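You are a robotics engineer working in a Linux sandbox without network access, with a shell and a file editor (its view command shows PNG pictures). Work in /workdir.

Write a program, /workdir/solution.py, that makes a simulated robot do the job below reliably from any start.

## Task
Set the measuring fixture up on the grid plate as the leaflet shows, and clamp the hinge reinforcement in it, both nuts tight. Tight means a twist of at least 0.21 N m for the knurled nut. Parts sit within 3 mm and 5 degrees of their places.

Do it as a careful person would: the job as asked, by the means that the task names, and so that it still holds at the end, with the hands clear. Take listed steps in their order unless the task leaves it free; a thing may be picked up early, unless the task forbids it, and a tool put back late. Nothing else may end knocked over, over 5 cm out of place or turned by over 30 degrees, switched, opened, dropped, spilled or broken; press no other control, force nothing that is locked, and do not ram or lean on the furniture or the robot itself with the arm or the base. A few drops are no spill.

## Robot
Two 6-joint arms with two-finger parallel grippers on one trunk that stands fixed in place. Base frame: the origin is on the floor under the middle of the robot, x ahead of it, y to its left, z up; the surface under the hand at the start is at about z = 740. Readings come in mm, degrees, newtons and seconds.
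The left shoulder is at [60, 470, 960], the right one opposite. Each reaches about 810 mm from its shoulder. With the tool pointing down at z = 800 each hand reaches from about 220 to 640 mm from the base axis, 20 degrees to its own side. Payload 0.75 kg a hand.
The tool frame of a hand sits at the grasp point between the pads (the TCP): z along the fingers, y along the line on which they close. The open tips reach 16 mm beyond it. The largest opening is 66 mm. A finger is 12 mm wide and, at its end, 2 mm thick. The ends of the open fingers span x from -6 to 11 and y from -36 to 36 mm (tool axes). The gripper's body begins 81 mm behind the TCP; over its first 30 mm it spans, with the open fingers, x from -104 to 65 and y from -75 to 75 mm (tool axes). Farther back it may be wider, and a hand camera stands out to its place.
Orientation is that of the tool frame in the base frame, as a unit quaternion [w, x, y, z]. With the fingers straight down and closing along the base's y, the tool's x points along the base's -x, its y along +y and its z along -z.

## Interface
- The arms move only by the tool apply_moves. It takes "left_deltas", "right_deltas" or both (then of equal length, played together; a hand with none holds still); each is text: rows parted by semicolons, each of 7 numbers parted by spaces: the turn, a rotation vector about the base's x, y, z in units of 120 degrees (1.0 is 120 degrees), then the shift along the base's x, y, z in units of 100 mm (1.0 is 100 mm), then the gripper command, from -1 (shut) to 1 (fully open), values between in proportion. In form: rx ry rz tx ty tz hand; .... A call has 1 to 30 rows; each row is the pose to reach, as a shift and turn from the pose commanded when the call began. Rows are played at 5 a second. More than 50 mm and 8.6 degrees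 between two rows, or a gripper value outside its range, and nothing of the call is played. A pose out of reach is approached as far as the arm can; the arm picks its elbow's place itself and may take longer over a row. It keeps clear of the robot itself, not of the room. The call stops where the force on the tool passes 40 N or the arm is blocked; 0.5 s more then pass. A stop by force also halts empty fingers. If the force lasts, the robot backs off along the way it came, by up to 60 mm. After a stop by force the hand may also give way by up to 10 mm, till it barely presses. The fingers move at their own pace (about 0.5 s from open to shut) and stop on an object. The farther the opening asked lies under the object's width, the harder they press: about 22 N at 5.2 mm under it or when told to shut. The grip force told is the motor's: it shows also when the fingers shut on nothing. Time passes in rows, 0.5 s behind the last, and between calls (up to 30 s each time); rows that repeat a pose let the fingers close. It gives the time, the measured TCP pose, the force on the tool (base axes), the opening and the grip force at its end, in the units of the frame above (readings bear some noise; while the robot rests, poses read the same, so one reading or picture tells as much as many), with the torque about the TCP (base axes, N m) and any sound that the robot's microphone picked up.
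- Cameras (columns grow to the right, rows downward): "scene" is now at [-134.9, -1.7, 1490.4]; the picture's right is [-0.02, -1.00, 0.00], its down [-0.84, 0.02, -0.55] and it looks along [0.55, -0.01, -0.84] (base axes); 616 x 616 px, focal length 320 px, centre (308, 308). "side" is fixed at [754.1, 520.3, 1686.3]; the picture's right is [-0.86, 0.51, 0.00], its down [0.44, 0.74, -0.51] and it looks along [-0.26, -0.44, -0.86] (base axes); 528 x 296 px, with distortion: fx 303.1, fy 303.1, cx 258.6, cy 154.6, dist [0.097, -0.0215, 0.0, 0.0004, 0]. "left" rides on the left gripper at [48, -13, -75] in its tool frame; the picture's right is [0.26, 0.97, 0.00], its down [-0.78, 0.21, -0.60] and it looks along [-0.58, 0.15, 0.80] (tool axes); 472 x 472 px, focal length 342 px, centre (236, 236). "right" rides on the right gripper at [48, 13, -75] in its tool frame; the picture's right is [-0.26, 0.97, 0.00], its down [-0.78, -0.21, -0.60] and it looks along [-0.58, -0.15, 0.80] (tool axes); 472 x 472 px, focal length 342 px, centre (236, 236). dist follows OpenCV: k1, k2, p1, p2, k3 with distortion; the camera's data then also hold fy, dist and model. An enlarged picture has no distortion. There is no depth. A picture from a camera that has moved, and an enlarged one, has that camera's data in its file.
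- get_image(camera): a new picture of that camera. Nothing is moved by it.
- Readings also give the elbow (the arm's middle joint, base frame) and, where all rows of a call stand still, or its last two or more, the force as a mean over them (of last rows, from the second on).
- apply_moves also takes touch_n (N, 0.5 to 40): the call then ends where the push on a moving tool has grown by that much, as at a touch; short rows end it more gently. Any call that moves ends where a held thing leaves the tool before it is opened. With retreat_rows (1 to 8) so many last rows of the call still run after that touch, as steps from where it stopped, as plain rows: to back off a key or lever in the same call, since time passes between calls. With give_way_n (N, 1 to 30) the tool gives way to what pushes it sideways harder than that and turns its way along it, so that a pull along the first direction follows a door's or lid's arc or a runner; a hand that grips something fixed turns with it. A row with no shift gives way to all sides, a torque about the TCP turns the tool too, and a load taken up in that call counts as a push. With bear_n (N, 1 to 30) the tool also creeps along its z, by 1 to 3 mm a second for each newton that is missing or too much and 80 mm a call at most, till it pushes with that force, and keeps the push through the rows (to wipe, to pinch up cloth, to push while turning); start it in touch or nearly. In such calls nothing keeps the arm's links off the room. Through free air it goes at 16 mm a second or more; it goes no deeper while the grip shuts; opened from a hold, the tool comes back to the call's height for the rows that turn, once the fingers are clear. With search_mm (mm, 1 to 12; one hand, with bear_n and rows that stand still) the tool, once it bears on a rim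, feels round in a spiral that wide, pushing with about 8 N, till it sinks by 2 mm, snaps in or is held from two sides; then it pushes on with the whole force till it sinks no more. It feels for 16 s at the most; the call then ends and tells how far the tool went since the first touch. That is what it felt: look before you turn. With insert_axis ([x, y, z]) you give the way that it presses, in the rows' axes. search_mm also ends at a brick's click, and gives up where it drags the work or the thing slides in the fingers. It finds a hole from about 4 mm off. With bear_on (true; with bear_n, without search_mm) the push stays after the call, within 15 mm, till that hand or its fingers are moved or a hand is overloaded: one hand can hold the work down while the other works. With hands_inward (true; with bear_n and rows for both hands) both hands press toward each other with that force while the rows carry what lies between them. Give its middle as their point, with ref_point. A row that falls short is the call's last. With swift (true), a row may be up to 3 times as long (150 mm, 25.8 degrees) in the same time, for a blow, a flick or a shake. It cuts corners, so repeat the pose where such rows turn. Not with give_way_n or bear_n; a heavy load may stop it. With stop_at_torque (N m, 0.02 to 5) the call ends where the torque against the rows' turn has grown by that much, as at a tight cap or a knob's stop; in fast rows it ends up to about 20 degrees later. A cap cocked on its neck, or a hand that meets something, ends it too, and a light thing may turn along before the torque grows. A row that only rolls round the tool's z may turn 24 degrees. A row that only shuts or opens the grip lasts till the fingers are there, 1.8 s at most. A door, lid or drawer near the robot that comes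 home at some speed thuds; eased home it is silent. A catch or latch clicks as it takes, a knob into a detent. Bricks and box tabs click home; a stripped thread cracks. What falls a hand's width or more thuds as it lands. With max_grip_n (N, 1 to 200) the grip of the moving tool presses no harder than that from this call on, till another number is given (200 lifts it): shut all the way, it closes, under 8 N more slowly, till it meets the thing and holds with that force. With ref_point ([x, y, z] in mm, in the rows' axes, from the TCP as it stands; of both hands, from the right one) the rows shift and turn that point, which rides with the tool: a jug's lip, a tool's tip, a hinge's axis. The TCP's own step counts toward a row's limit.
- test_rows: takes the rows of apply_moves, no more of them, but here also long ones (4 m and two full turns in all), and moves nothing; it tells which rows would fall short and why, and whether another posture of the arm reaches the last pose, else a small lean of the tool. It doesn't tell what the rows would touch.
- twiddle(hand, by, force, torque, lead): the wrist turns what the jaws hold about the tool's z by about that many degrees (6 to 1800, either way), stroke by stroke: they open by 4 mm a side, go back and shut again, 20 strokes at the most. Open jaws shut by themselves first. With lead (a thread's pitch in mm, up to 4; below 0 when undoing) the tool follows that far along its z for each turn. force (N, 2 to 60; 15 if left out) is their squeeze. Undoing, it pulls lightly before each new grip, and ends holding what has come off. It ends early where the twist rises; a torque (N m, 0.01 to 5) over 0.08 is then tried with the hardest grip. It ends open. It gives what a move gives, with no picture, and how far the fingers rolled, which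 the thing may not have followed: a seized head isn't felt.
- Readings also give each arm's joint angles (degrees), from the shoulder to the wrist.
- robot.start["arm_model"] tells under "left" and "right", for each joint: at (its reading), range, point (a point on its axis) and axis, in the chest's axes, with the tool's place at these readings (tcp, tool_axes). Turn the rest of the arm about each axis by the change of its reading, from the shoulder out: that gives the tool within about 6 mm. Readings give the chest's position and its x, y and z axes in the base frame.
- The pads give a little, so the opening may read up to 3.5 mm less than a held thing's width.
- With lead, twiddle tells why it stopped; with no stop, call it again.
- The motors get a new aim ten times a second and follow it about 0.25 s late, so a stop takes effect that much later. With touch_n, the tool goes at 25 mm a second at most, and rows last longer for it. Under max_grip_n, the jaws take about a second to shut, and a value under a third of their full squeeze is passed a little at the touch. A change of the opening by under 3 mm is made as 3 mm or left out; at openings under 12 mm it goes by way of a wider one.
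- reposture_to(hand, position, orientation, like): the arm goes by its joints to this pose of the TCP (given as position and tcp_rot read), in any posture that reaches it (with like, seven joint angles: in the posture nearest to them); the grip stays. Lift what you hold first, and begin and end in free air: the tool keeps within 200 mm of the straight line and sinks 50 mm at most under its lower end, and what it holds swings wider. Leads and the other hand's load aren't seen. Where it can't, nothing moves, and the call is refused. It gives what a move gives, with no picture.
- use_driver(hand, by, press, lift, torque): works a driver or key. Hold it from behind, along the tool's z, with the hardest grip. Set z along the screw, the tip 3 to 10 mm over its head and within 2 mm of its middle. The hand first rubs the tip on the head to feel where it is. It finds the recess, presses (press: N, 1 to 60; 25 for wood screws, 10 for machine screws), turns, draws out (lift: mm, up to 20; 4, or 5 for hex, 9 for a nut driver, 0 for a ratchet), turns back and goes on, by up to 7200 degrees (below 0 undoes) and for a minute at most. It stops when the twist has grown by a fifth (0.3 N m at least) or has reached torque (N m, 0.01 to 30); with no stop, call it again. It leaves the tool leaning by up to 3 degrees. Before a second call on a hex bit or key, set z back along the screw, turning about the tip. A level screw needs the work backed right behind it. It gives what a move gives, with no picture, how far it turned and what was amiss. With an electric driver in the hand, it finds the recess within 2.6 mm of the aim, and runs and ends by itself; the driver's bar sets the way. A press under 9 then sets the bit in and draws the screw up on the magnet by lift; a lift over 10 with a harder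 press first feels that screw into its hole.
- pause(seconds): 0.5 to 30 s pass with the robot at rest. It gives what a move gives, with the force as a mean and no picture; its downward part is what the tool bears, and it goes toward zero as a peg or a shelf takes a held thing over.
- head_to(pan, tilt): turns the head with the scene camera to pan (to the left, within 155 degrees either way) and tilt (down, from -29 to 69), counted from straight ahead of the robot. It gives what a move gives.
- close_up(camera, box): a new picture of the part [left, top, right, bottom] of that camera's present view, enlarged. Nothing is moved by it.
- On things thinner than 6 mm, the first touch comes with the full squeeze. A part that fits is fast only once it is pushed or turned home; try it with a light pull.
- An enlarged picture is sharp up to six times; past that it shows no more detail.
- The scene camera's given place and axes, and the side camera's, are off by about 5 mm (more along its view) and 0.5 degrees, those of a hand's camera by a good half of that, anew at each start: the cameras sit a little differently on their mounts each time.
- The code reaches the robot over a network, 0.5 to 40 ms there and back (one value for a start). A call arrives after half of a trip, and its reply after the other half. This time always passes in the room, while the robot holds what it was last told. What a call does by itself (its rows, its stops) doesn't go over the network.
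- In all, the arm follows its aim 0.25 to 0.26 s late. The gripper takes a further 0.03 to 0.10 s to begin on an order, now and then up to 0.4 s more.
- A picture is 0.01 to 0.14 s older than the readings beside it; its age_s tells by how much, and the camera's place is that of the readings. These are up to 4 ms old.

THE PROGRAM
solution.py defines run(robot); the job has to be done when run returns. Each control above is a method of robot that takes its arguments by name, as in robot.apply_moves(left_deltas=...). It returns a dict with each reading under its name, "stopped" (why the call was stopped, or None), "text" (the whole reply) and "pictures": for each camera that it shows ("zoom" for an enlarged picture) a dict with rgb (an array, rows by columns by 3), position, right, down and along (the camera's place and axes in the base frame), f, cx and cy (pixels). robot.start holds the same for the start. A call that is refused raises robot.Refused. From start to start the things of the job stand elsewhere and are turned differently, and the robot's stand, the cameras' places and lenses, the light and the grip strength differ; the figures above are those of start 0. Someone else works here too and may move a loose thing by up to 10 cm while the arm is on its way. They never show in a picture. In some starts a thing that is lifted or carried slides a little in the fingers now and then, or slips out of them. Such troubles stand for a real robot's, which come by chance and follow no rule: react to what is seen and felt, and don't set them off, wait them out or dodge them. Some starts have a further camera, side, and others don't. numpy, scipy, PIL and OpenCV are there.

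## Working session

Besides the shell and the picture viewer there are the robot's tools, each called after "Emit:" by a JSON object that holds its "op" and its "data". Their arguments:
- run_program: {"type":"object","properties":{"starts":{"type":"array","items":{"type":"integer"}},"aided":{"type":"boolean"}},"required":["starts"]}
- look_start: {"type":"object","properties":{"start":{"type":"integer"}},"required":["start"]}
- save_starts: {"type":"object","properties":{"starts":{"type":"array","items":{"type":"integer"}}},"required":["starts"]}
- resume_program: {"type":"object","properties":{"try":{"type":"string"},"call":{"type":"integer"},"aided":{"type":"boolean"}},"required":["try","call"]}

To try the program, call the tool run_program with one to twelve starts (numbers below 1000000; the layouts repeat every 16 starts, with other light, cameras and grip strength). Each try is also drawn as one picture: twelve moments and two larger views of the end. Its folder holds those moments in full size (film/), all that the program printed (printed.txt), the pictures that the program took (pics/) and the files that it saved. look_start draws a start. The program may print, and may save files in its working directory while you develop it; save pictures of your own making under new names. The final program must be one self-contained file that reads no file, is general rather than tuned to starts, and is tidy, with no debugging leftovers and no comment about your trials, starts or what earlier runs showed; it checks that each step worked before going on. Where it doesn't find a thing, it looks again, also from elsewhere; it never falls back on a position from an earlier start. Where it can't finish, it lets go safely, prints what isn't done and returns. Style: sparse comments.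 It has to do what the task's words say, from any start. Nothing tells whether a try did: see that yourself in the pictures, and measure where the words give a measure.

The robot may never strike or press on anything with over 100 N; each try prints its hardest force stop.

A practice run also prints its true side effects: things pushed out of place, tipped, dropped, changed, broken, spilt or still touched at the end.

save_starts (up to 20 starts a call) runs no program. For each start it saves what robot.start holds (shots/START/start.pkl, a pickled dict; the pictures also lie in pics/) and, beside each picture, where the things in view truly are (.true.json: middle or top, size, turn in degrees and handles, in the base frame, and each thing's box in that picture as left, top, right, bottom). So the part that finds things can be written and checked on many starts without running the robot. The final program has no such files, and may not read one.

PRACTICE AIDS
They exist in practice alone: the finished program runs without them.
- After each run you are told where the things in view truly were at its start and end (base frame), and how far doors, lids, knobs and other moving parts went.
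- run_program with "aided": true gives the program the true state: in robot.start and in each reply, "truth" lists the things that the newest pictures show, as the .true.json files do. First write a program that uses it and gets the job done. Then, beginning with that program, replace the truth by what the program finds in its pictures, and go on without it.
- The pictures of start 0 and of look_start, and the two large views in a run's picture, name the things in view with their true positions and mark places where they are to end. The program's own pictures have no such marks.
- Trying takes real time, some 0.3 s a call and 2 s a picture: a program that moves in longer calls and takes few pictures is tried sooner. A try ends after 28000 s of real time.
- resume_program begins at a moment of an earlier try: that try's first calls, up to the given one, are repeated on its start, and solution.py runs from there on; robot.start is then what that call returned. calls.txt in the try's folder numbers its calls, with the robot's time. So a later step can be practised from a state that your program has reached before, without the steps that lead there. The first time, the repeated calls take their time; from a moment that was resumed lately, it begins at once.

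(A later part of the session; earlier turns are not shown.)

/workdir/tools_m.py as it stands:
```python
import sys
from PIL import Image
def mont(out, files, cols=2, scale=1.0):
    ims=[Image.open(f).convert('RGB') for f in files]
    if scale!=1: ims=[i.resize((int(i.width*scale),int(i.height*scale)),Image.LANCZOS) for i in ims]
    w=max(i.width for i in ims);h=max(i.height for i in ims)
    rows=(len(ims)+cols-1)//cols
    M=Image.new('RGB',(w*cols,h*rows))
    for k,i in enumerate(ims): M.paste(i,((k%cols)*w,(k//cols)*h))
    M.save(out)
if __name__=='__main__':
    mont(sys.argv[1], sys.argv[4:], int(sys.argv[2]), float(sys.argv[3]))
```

```bash
cd /workdir; ls runs; cat runs/*_start0/printed.txt | tail -170 | cut -c1-220
```

```text
002_start0
003_start0
003_start1
arm_model {'left': {'at': [40.08, 5.31, 0.0, 82.8, -0.05, 92.57, 39.96], 'range': [[-175.0, 175.0], [-104.0, 70.0], [0.0, 0.0], [2.0, 178.0], [-175.0, 175.0], [-105.0, 126.0], [-175.0, 175.0]], 'point': [[60.0, 470.0, -4
['Refused', '_answer', '_n', 'start']
{'stopped': None, 'text': "t: 1.2\nleft_position: [356.7, 338.5, 1062.4]\nleft_tcp_rot: [-0.01, 0.001, 1.0, 0.006]\nleft_wrist_force: [14.1, -5.7, 6.0]\nleft_moment: [0.12, 0.33, 0.05]\nleft_finger_gap: 65.9\nleft_grasp_
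dict_keys([])
{'position': array([-134.9,   -1.7, 1490.4]), 'right': array([-0.0232, -0.9997,  0.    ]), 'down': array([-0.8368,  0.0194, -0.5472]), 'along': array([ 0.5471, -0.0127, -0.837 ]), 'f': 1233.2, 'cx': 338.8, 'cy': 839.3, '
{'position': array([-134.9,   -1.7, 1490.4]), 'right': array([-0.0232, -0.9997,  0.    ]), 'down': array([-0.8368,  0.0194, -0.5472]), 'along': array([ 0.5471, -0.0127, -0.837 ]), 'f': 2466.3, 'cx': 677.6, 'cy': 1486.1, 
{'position': array([-134.9,   -1.7, 1490.4]), 'right': array([-0.0232, -0.9997,  0.    ]), 'down': array([-0.8368,  0.0194, -0.5472]), 'along': array([ 0.5471, -0.0127, -0.837 ]), 'f': 2466.3, 'cx': 100.1, 'cy': 1486.1, 
{'position': array([-134.9,   -1.7, 1490.4]), 'right': array([-0.0232, -0.9997,  0.    ]), 'down': array([-0.8368,  0.0194, -0.5472]), 'along': array([ 0.5471, -0.0127, -0.837 ]), 'f': 2466.3, 'cx': 677.6, 'cy': 1139.6, 
{'position': array([-134.9,   -1.7, 1490.4]), 'right': array([-0.0232, -0.9997,  0.    ]), 'down': array([-0.8368,  0.0194, -0.5472]), 'along': array([ 0.5471, -0.0127, -0.837 ]), 'f': 2466.3, 'cx': 100.1, 'cy': 1139.6, 
{'position': array([-134.9,   -1.7, 1490.4]), 'right': array([-0.0232, -0.9997,  0.    ]), 'down': array([-0.8368,  0.0194, -0.5472]), 'along': array([ 0.5471, -0.0127, -0.837 ]), 'f': 1409.3, 'cx': 299.2, 'cy': 519.2, '
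{'position': array([-134.9,   -1.7, 1490.4]), 'right': array([-0.0232, -0.9997,  0.    ]), 'down': array([-0.8368,  0.0194, -0.5472]), 'along': array([ 0.5471, -0.0127, -0.837 ]), 'f': 1793.7, 'cx': 828.8, 'cy': 604.8, '
{'position': array([-134.9,   -1.7, 1490.4]), 'right': array([-0.0232, -0.9997,  0.    ]), 'down': array([-0.8368,  0.0194, -0.5472]), 'along': array([ 0.5471, -0.0127, -0.837 ]), 'f': 1973.0, 'cx': -566.7, 'cy': 665.3, 
{'position': array([-134.9,   -1.7, 1490.4]), 'right': array([-0.0232, -0.9997,  0.    ]), 'down': array([-0.8368,  0.0194, -0.5472]), 'along': array([ 0.5471, -0.0127, -0.837 ]), 'f': 1793.7, 'cx': 660.8, 'cy': 296.8, '
{'position': array([-134.9,   -1.7, 1490.4]), 'right': array([-0.0232, -0.9997,  0.    ]), 'down': array([-0.8368,  0.0194, -0.5472]), 'along': array([ 0.5471, -0.0127, -0.837 ]), 'f': 1793.7, 'cx': 100.8, 'cy': 324.8, '
/workdir/runs/003_start0 2
left 0 [393.91 207.59 923.32] 12 err [-3.51  4.81  2.48] [-0.05  0.55  0.31] [37.2, 9.2, 0.0, 105.5, 2.0, 53.9, -6.3] [-10.5, 8.4, 0.6] 1.17
  pic 0.83
left 1 [383.77 163.66 922.03] 12 err [-3.57  4.74  1.07] [-0.45  1.04  0.27] [42.7, 12.7, 0.0, 101.1, 1.4, 54.3, -21.4] [-10.5, 10.6, -0.9] 0.67
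  pic 0.86
left 2 [434.48  61.4  951.22] 9 err [-3.48  1.8   0.08] [-0.37  0.54 -0.31] [47.8, 34.9, 0.0, 59.6, -0.5, 76.7, 7.5] [-15.9, 18.1, -5.4] 1.05
  pic 0.72
left 3 [399.88 232.06 909.21] 4 err [-1.98 -0.26 -7.41] [0.31 1.84 0.07] [35.1, 15.1, 0.0, 101.2, 0.2, 61.2, -13.5] [14.1, -11.1, -0.8] 1.22
  pic 1.25
left 4 [353.68 207.73 958.5 ] 38 err [-1.38  0.17 -5.9 ] [ 0.44  2.   -0.63] [32.3, -6.0, 0.0, 126.5, 37.3, 32.9, -57.8] [12.7, -9.5, -1.4] 1.1
  pic 0.85
left 5 [533.   130.46 882.27] 29 err [-5.2   2.94 -1.67] [-0.25  1.4  -0.69] [29.9, 35.1, 0.0, 77.5, 23.7, 46.8, -61.2] [-16.0, 8.9, -0.2] 1.03
  pic 0.99
left 6 [478.19 228.02 885.29] 34 err [ -2.89  -0.22 -12.99] [ 0.06  2.22 -0.77] [22.5, 19.0, 0.0, 108.6, 38.2, 31.4, -63.2] [13.8, -5.9, -4.8] 1.12
  pic 0.82
left 7 [436.08  73.39 957.28] 22 err [-1.68  4.61 -0.38] [-0.36  0.73 -0.36] [43.6, 24.2, 0.0, 78.9, 8.9, 56.0, -8.3] [-12.6, 12.4, -3.1] 1.07
  pic 1.05
left 8 [360.77 195.04 913.23] 33 err [-1.67  0.66 -6.13] [ 0.54  2.03 -0.57] [32.2, 4.1, 0.0, 122.5, 39.0, 35.2, -68.5] [12.9, -7.4, -3.0] 1.28
  pic 0.82
left 9 [381.7  208.08 884.76] 15 err [-2.5   3.62  2.74] [-0.68  0.26 -0.11] [38.0, 9.4, 0.0, 114.2, 3.1, 41.1, -6.9] [-11.8, 8.6, -1.2] 1.21
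  pic 0.8
left 10 [398.78 119.08 928.18] 38 err [-3.58  2.62  0.82] [-0.01  0.83 -0.43] [37.5, 12.0, 0.0, 109.2, 41.4, 33.1, -64.5] [-12.4, 8.2, 0.1] 1.37
  pic 0.91
left 11 [474.99 170.67 894.18] 16 err [-4.59 -0.27  0.12] [-0.83  1.18 -0.29] [32.7, 26.2, 0.0, 86.6, 10.9, 54.7, -46.1] [-14.2, 9.6, -0.3] 0.83
  pic 1.14
left 12 [371.94  62.48 949.88] 19 err [ -1.54   4.02 -15.48] [ 1.02  1.33 -0.24] [55.6, 22.5, 0.0, 84.8, -9.5, 57.9, 31.4] [-2.5, 4.2, -8.1] 1.17
  pic 0.84
left 13 [508.52  93.94 893.08] 27 err [-5.92  3.16 -0.88] [-0.    1.17 -0.28] [37.9, 33.0, 0.0, 78.1, 9.4, 43.9, -29.0] [-14.4, 11.7, 0.1] 0.97
  pic 0.93
left 14 [465.09  97.32 943.17] 4 err [-2.19  2.18  0.53] [-0.57  0.27 -0.2 ] [42.5, 38.8, 0.0, 53.8, 0.3, 83.6, 4.3] [-19.3, 18.1, -4.6] 0.9
  pic 1.09
left 15 [399.31 190.52 919.11] 40 err [-2.11 -0.32 -7.31] [ 0.5   2.22 -0.88] [31.7, 5.8, 0.0, 121.8, 45.7, 25.2, -87.7] [13.2, -8.3, -3.2] 1.75
  pic 0.9
left 16 [371.7  159.61 943.13] 32 err [ -3.5    4.29 -14.03] [ 0.52  1.79 -0.26] [40.9, 3.8, 0.0, 117.2, 16.9, 30.8, -27.1] [0.9, -0.2, -10.1] 0.79
  pic 0.84
left 17 [469.04  72.85 913.9 ] 23 err [-4.24  3.15 -1.7 ] [-0.15  1.4   0.11] [40.3, 31.7, 0.0, 75.3, 13.9, 53.4, -54.3] [-16.1, 12.0, -1.1] 0.91
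  pic 1.18
left 18 [521.01 195.37 951.74] 11 err [ -3.01   1.43 -11.44] [0.17 2.72 0.1 ] [28.3, 32.2, 0.0, 66.4, 7.1, 74.0, -73.6] [-11.8, 6.3, -5.0] 0.8
  pic 1.18
left 19 [459.81 122.4  890.19] 11 err [-0.31  1.9   3.41] [0.31 1.45 0.39] [39.6, 32.0, 0.0, 76.0, 3.9, 62.4, -88.3] [3.9, -3.9, 5.5] 0.89
  pic 0.83
left 20 [529.19 140.27 928.91] 8 err [-2.79  1.23 -1.41] [-0.41  0.99 -0.73] [34.0, 42.6, 0.0, 50.4, 3.2, 80.2, -32.2] [-23.5, 14.7, -4.7] 1.27
  pic 1.23
left 21 [354.47 119.79 895.29] 5 err [ -1.97   2.31 -12.19] [ 1.07  1.7  -0.14] [48.8, 23.7, 0.0, 91.7, 2.9, 62.4, -5.0] [12.5, -14.0, -2.4] 1.04
  pic 0.83
step 0 1 [-3.3  2.9 -1.1] [-0.23  0.86 -0.56] [39.4, 26.1, 0.0, 87.9, 1.5, 41.5, -1.7] [-14.0, 11.0, 0.4] 0.63
step 0 2 [-3.   2.8 -1. ] [-0.23  0.86 -0.56] [39.4, 26.2, 0.0, 87.9, 1.5, 41.5, -1.7] [-13.4, 10.1, -0.1] 0.64
step 0 3 [-1.5  3.3 -1.5] [-0.27  0.87 -0.35] [39.3, 26.4, 0.0, 87.7, 1.5, 41.5, -1.7] [-13.9, 11.6, -0.1] 0.61
step 0 4 [-0.7  2.7 -1.3] [-0.31  0.77 -0.34] [39.3, 26.5, 0.0, 87.4, 1.5, 41.5, -1.7] [-14.0, 10.2, -0.4] 1.03
step 0 5 [ 1.4  2.6 -0.5] [-0.43  0.58 -0.12] [39.1, 26.7, 0.0, 87.0, 1.5, 41.6, -1.7] [-14.9, 10.7, -1.3] 0.46
step 0 6 [ 2.1  2.1 -0.8] [-0.43  0.58 -0.12] [39.1, 26.8, 0.0, 86.8, 1.6, 41.7, -1.7] [-14.2, 12.9, -1.3] 0.42
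step 0 7 [ 3.1  1.8 -1. ] [-0.41  0.57 -0.22] [39.0, 27.0, 0.0, 86.5, 1.6, 41.8, -1.8] [-14.6, 10.9, -1.4] 0.43
step 0 8 [ 4.1  2.  -0.4] [-0.41  0.57 -0.22] [39.0, 27.1, 0.0, 86.2, 1.6, 42.0, -1.9] [-15.6, 10.5, -0.3] 0.45
step 0 7 [ 4.2  1.9 -0.3] [-0.41  0.57 -0.22] [39.0, 27.2, 0.0, 86.2, 1.6, 42.0, -1.9] [-9.2, 7.0, 0.9] 0.49
step 0 6 [ 4.3  1.9 -0.3] [-0.41  0.57 -0.22] [39.0, 27.2, 0.0, 86.1, 1.6, 42.0, -1.9] [-3.8, 3.2, 2.2] 0.49
step 0 5 [ 4.2  2.  -0.5] [-0.41  0.57 -0.22] [39.0, 27.2, 0.0, 86.2, 1.6, 42.0, -1.9] [1.9, -0.3, 3.5] 0.95
step 0 4 [ 3.5  2.  -1.5] [-0.33  0.78 -0.24] [39.0, 27.2, 0.0, 86.3, 1.6, 42.0, -1.9] [6.9, -5.3, 3.4] 0.49
step 0 3 [ 1.9  2.2 -3.7] [-0.14  0.97 -0.19] [39.1, 27.2, 0.0, 86.7, 1.6, 41.8, -1.8] [7.5, -5.8, 3.2] 0.48
step 0 2 [ 1.   2.7 -4.7] [-0.07  1.18 -0.21] [39.1, 27.2, 0.0, 86.9, 1.6, 41.8, -1.7] [9.1, -6.3, 1.6] 0.47
step 0 1 [ 0.   1.8 -5. ] [-0.11  1.08 -0.2 ] [39.3, 27.2, 0.0, 87.0, 1.5, 41.8, -1.5] [9.4, -5.9, 2.5] 0.49
step 0 0 [-1.3  2.5 -6.9] [-0.02  1.31 -0.18] [39.3, 27.2, 0.0, 87.3, 1.5, 41.6, -1.4] [10.2, -7.4, 1.7] 0.44
step 0 -1 [-2.6  1.9 -7.7] [ 0.12  1.38 -0.17] [39.5, 27.1, 0.0, 87.5, 1.4, 41.6, -1.2] [10.9, -8.3, 1.7] 0.59
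step 0 -2 [-3.3  2.7 -8.9] [ 0.16  1.48 -0.17] [39.5, 27.1, 0.0, 87.7, 1.4, 41.5, -1.2] [12.0, -8.1, 0.4] 0.98
step 0 -3 [ -4.5   2.4 -10.2] [ 0.22  1.58 -0.29] [39.6, 27.1, 0.0, 87.9, 1.3, 41.3, -1.1] [11.3, -9.0, 1.1] 0.56
step 0 -4 [ -5.8   3.1 -11.7] [ 0.36  1.65 -0.27] [39.6, 27.1, 0.0, 88.3, 1.3, 41.2, -1.1] [13.6, -9.8, -0.7] 0.46
step 0 -2 [ -6.3   2.9 -12.2] [ 0.4   1.75 -0.28] [39.7, 27.1, 0.0, 88.3, 1.3, 41.2, -1.0] [3.3, -2.8, -2.8] 0.56
step 0 0 [ -5.8   3.1 -11.9] [ 0.45  1.64 -0.11] [39.6, 27.1, 0.0, 88.3, 1.3, 41.2, -1.0] [-6.6, 5.1, -5.1] 0.52
step 1 1 [ -5.    4.1 -11.6] [ 0.36  1.65 -0.27] [39.5, 27.1, 0.0, 88.3, 1.3, 41.2, -1.2] [-5.8, 4.0, -4.3] 0.48
step 1 2 [ -4.4   4.4 -11.5] [ 0.31  1.57 -0.12] [39.4, 27.1, 0.0, 88.2, 1.4, 41.2, -1.3] [-0.8, -1.3, -2.3] 0.51
step 1 3 [ -4.3   4.5 -11.4] [ 0.31  1.57 -0.12] [39.4, 27.1, 0.0, 88.2, 1.4, 41.2, -1.4] [3.8, -4.6, -2.5] 0.99
step 1 4 [ -3.5   5.4 -11.1] [ 0.31  1.57 -0.12] [39.3, 27.1, 0.0, 88.2, 1.5, 41.2, -1.5] [6.1, -6.7, -1.9] 0.48
step 1 5 [ -3.1   6.3 -11.3] [ 0.33  1.54 -0.26] [39.1, 27.0, 0.0, 88.2, 1.6, 41.2, -1.8] [7.4, -6.4, -0.9] 0.48
step 1 6 [ -3.1   6.6 -11.4] [ 0.33  1.54 -0.26] [39.1, 27.0, 0.0, 88.3, 1.6, 41.2, -1.8] [12.0, -9.9, -1.2] 0.49
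step 1 7 [ -3.4   8.4 -13. ] [ 0.52  1.74 -0.22] [38.9, 27.0, 0.0, 88.7, 1.7, 41.0, -2.0] [12.8, -11.2, -1.9] 0.58
step 1 8 [ -3.8   8.9 -13.5] [ 0.52  1.74 -0.22] [38.9, 27.0, 0.0, 88.8, 1.7, 41.0, -2.1] [11.6, -11.1, -1.4] 0.62
step 1 7 [ -3.5   9.3 -13.5] [ 0.52  1.74 -0.22] [38.8, 27.0, 0.0, 88.8, 1.8, 41.0, -2.2] [10.6, -8.8, -1.1] 0.45
step 1 6 [ -3.5   9.4 -13.5] [ 0.52  1.74 -0.22] [38.8, 27.0, 0.0, 88.8, 1.8, 41.0, -2.2] [11.3, -7.5, -0.2] 0.99
step 1 5 [ -3.7   9.2 -13.4] [ 0.52  1.74 -0.22] [38.9, 27.0, 0.0, 88.8, 1.8, 41.0, -2.2] [7.0, -4.2, -2.2] 0.45
step 1 4 [ -4.3   8.3 -13.2] [ 0.45  1.88 -0.25] [39.0, 26.9, 0.0, 88.8, 1.7, 41.0, -2.0] [-0.8, 1.0, -2.6] 0.47
step 1 3 [ -4.5   7.7 -13. ] [ 0.41  1.78 -0.24] [39.1, 26.9, 0.0, 88.8, 1.7, 41.0, -1.9] [-4.4, 4.4, -4.4] 0.44
step 1 2 [ -3.8   7.  -11.8] [ 0.35  1.68 -0.13] [39.1, 26.9, 0.0, 88.6, 1.6, 41.0, -1.8] [-5.2, 6.0, -4.5] 0.46
step 1 1 [ -4.    5.3 -10.8] [ 0.2   1.59 -0.18] [39.3, 26.9, 0.0, 88.4, 1.5, 41.1, -1.5] [-7.0, 7.5, -4.7] 0.5
step 1 0 [ -4.    4.8 -10.3] [ 0.2   1.59 -0.18] [39.3, 26.9, 0.0, 88.3, 1.5, 41.1, -1.5] [-7.9, 6.7, -4.2] 0.46
step 1 -1 [-3.6  4.1 -8.9] [ 0.16  1.48 -0.17] [39.4, 26.9, 0.0, 88.0, 1.5, 41.3, -1.4] [-8.0, 8.7, -3.6] 1.01
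step 1 -2 [-3.9  1.8 -8. ] [-0.01  1.28 -0.32] [39.6, 26.9, 0.0, 87.9, 1.3, 41.3, -1.1] [-9.8, 9.4, -3.8] 0.54
step 1 -3 [-3.8  1.  -6.8] [-0.07  1.18 -0.21] [39.6, 26.9, 0.0, 87.7, 1.3, 41.3, -1.0] [-9.9, 8.9, -2.4] 0.55
step 1 -4 [-3.6 -0.2 -5.6] [-0.11  1.08 -0.2 ] [39.8, 26.9, 0.0, 87.5, 1.2, 41.4, -0.9] [-9.3, 9.1, -2.5] 0.62
step 1 -2 [-3.6 -0.4 -5.4] [-0.14  0.97 -0.19] [39.8, 26.9, 0.0, 87.5, 1.2, 41.4, -0.9] [-7.4, 3.9, -1.4] 0.62
step 1 0 [-2.4  0.9 -5.5] [-0.14  0.97 -0.19] [39.6, 26.9, 0.0, 87.5, 1.3, 41.4, -1.1] [0.1, -1.0, -0.1] 0.43
step 2 1 [-2.3  1.1 -5.5] [-0.14  0.97 -0.19] [39.6, 26.9, 0.0, 87.5, 1.3, 41.4, -1.1] [0.4, -0.8, -0.4] 0.46
step 2 2 [-2.4  1.6 -5.6] [-0.    1.04 -0.18] [39.5, 26.9, 0.0, 87.5, 1.3, 41.5, -1.2] [-1.1, 0.0, -1.7] 1.09
step 2 3 [-2.7  1.9 -5.8] [ 0.08  1.27 -0.16] [39.5, 26.9, 0.0, 87.4, 1.3, 41.6, -1.2] [-4.9, 2.8, -2.7] 0.44
step 2 4 [-2.8  2.  -5.7] [ 0.08  1.27 -0.16] [39.5, 26.9, 0.0, 87.4, 1.3, 41.7, -1.2] [-0.9, 1.1, -2.8] 0.44
step 2 5 [-3.   2.4 -5.8] [ 0.08  1.27 -0.16] [39.5, 26.9, 0.0, 87.4, 1.3, 41.8, -1.2] [-1.7, 0.8, -3.6] 0.57
step 2 6 [-3.2  2.6 -5.8] [ 0.23  1.34 -0.14] [39.5, 26.9, 0.0, 87.4, 1.3, 42.0, -1.2] [-0.3, -0.5, -3.7] 0.53
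step 2 7 [-3.9  2.9 -6.3] [ 0.45  1.64 -0.11] [39.5, 26.9, 0.0, 87.4, 1.3, 42.3, -1.2] [-3.5, 3.1, -4.3] 0.52
step 2 8 [-4.   3.  -6.2] [ 0.45  1.64 -0.11] [39.5, 26.9, 0.0, 87.4, 1.3, 42.4, -1.2] [-2.5, 0.0, -5.3] 0.52
step 2 7 [-3.9  3.  -5.9] [ 0.45  1.64 -0.11] [39.5, 26.9, 0.0, 87.3, 1.3, 42.4, -1.2] [0.7, -0.3, -4.2] 0.99
step 2 6 [-3.8  2.9 -5.8] [ 0.45  1.64 -0.11] [39.5, 26.9, 0.0, 87.3, 1.3, 42.4, -1.2] [1.3, -1.0, -3.0] 0.43
step 2 5 [-4.   3.  -5.5] [ 0.45  1.64 -0.11] [39.5, 26.9, 0.0, 87.3, 1.3, 42.4, -1.2] [1.4, -1.6, -1.3] 0.53
step 2 4 [-3.8  2.8 -5.3] [ 0.45  1.64 -0.11] [39.5, 26.9, 0.0, 87.3, 1.3, 42.3, -1.2] [3.1, -2.2, 0.7] 0.44
step 2 3 [-2.9  2.3 -4.5] [ 0.08  1.27 -0.16] [39.5, 26.8, 0.0, 87.3, 1.3, 42.0, -1.2] [7.2, -6.3, 1.9] 0.44
step 2 2 [-2.6  2.  -4.3] [ 0.05  1.17 -0.15] [39.5, 26.8, 0.0, 87.3, 1.3, 41.8, -1.2] [4.9, -5.9, 2.2] 0.49
step 2 1 [-2.5  2.  -4.4] [ 0.05  1.17 -0.15] [39.5, 26.8, 0.0, 87.4, 1.3, 41.8, -1.2] [5.8, -5.2, 1.7] 0.44
step 2 0 [-2.1  1.5 -4.3] [-0.17  0.98 -0.09] [39.5, 26.8, 0.0, 87.4, 1.3, 41.5, -1.2] [6.8, -6.7, 3.4] 0.93
step 2 -1 [-2.1  1.6 -4.6] [-0.21  0.88 -0.08] [39.5, 26.8, 0.0, 87.5, 1.3, 41.4, -1.2] [8.0, -6.5, 2.5] 0.57
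step 2 -2 [-1.9  1.4 -4.6] [-0.21  0.88 -0.08] [39.5, 26.8, 0.0, 87.5, 1.3, 41.3, -1.2] [4.8, -4.8, 2.8] 0.49
step 2 -3 [-1.6  1.4 -5. ] [-0.35  0.81 -0.09] [39.5, 26.8, 0.0, 87.6, 1.3, 41.1, -1.2] [5.4, -5.4, 4.7] 0.55
step 2 -4 [-1.4  1.2 -5.1] [-0.39  0.7  -0.09] [39.5, 26.8, 0.0, 87.6, 1.3, 40.9, -1.2] [4.3, -5.5, 4.3] 0.53
step 2 -2 [-1.5  1.4 -5.4] [-0.35  0.81 -0.09] [39.5, 26.8, 0.0, 87.7, 1.4, 40.9, -1.2] [4.1, -3.7, 1.7] 0.63
step 2 0 [-2.1  2.1 -5.7] [-0.14  0.97 -0.19] [39.5, 26.9, 0.0, 87.7, 1.4, 41.2, -1.2] [-3.3, 3.1, -1.0] 0.59
right 0 [479.96 -72.28 883.25] 8 err [-2.26 -4.12  1.95] [ 0.22  1.34 -0.22] [41.6, 45.7, 0.0, 52.6, 4.9, 75.8, -29.2] [-16.8, -15.9, -1.8] 1.57
  pic 1.2
right 1 [ 390.64 -204.14  945.77] 16 err [ 0.26  0.34 -5.87] [-0.29  1.42  0.51] [38.7, 7.6, 0.0, 105.2, 0.4, 52.8, 17.3] [12.6, 11.1, 1.1] 1.54
  pic 0.9
right 2 [ 439.09 -103.77  898.12] 31 err [-1.69 -6.63  0.58] [0.23 0.77 0.23] [47.9, 21.4, 0.0, 97.9, -20.4, 34.0, 37.9] [-9.2, -10.7, 0.7] 0.99
  pic 0.79
right 3 [ 453.49 -130.4   935.52] 23 err [ -3.49  -0.9  -10.02] [-0.29  1.86  0.06] [38.0, 21.4, 0.0, 89.5, 10.0, 48.6, -20.9] [-5.5, -3.1, -6.5] 1.1
  pic 1.47
right 4 [ 398.87 -241.27  933.69] 21 err [-0.27  0.57 -4.49] [0.31 1.95 0.38] [29.1, 4.2, 0.0, 113.3, 14.4, 45.6, -34.1] [12.1, 7.0, -1.0] 1.03
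  pic 0.87
right 5 [471.63 -87.54 900.66] 6 err [-2.93 -4.16  1.34] [0.83 0.62 0.28] [41.9, 40.3, 0.0, 59.2, 2.7, 74.4, 2.6] [-14.7, -14.2, -3.0] 1.02
  pic 0.81
right 6 [ 399.56 -137.25  943.11] 24 err [-0.06 -0.05 -7.11] [-0.38  1.56  0.56] [47.6, 13.2, 0.0, 100.0, -10.7, 45.9, 27.3] [11.4, 11.5, -0.9] 1.12
  pic 0.83
right 7 [379.41 -96.85 945.24] 9 err [-1.31 -3.55  4.36] [ 0.54 -0.06  0.16] [50.7, 21.8, 0.0, 81.5, -3.8, 68.5, 30.3] [-10.3, -14.8, -4.1] 0.87
  pic 1.06
right 8 [ 438.84 -137.6   934.06] 22 err [-2.04 -0.3  -9.46] [-0.75  1.71  0.19] [42.3, 19.1, 0.0, 92.8, -3.1, 47.8, 9.3] [13.1, 12.5, -1.2] 0.83
  pic 0.66
right 9 [ 505.98 -123.49  907.23] 12 err [-2.58 -0.91  3.07] [0.6  0.56 0.12] [37.4, 36.6, 0.0, 65.0, 1.6, 66.4, 1.8] [-18.3, -12.5, -2.0] 0.71
  pic 0.67
right 10 [ 412.14 -229.63  915.18] 31 err [-0.84  2.03 -2.18] [-0.01  1.9   0.69] [33.9, 4.0, 0.0, 120.1, 3.3, 26.7, -3.5] [10.1, 8.4, -1.3] 1.43
  pic 0.8
right 11 [395.84 -31.74 925.95] 6 err [-1.84 -5.96  0.35] [0.33 0.21 0.23] [53.2, 37.7, 0.0, 59.1, -2.4, 78.1, 26.7] [-11.8, -16.5, -2.9] 1.54
  pic 1.15
right 12 [399.83 -74.   920.97] 8 err [ -2.13   0.2  -13.87] [-0.88  2.43 -0.25] [48.1, 32.7, 0.0, 71.7, 3.8, 70.5, -18.8] [15.3, 18.4, -0.4] 1.16
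  pic 0.84
right 13 [ 420.22 -166.52  925.46] 36 err [-2.42  1.52 -7.36] [-0.49  1.76  1.01] [40.9, 9.1, 0.0, 113.9, -2.6, 22.8, 0.4] [11.2, 8.7, -1.9] 1.14
  pic 0.88
right 14 [ 417.66 -148.74  925.45] 25 err [-3.76 -1.06  4.05] [0.52 0.85 0.22] [36.8, 14.0, 0.0, 101.0, 18.4, 44.6, -39.7] [-12.7, -8.0, -2.6] 0.85
  pic 0.89
right 15 [405.7  -27.37 954.15] 17 err [-1.2  -3.63  1.45] [0.57 0.92 0.5 ] [52.2, 30.7, 0.0, 67.1, -1.0, 65.8, 12.5] [-11.4, -14.4, -4.0] 1.1
  pic 1.05
right 16 [ 516.04 -144.69  886.78] 23 err [-1.14  1.69  7.82] [0.58 0.87 0.44] [33.0, 31.0, 0.0, 80.1, 10.2, 47.4, -22.4] [2.6, 1.3, 5.3] 0.97
  pic 0.85
right 17 [ 429.29 -215.86  901.26] 0 err [ 1.01  0.56 -7.06] [0.41 1.59 0.18] [34.0, 23.9, 0.0, 88.9, 1.4, 68.1, -5.8] [14.5, 8.6, -2.1] 0.94
  pic 0.83
right 18 [ 514.23 -153.1   926.9 ] 4 err [-1.13 -2.    1.6 ] [-0.83  2.03 -0.54] [34.4, 42.6, 0.0, 49.7, 1.1, 86.3, -108.9] [-22.2, -15.5, -4.5] 2.7
  pic 1.17
right 19 [455.22 -57.29 889.52] 5 err [-1.02 -4.11  2.28] [0.31 0.51 0.13] [45.6, 45.2, 0.0, 52.1, 1.3, 78.3, 33.2] [-13.2, -13.3, 0.4] 2.56
  pic 0.79
right 20 [ 390.99 -153.68  908.45] 19 err [-0.59  0.28 -7.05] [-1.23  2.72  0.59] [40.9, 16.0, 0.0, 101.6, 8.9, 47.8, -68.6] [12.1, 11.5, 0.1] 1.93
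  pic 1.22
right 21 [379.28 -16.68 944.51] 4 err [ 1.42 -3.32  1.89] [0.55 0.03 0.05] [53.9, 40.3, 0.0, 50.6, 1.9, 85.3, 34.1] [-13.5, -21.0, -5.4] 2.02
  pic 0.81
142.9864866733551
```

```bash
cd /workdir; P=runs/003_start0/pics; python3 tools_m.py tmp/a.png 4 1 $(ls $P/*left.png | sed -n '2p;6p;7p;10p;15p;20p') $(ls $P/*right.png | sed -n '2p;4p;10p;15p;18p;20p'); ls runs/003_start0 runs/003_start0/film
```

```text
runs/003_start0:
calls.txt
film
film.png
log.pkl
pics
printed.txt
solution.py

runs/003_start0/film:
00_0s.png
01_11s.png
02_29s.png
03_39s.png
04_49s.png
05_65s.png
06_75s.png
07_91s.png
08_101s.png
09_113s.png
10_133s.png
11_140s.png
```

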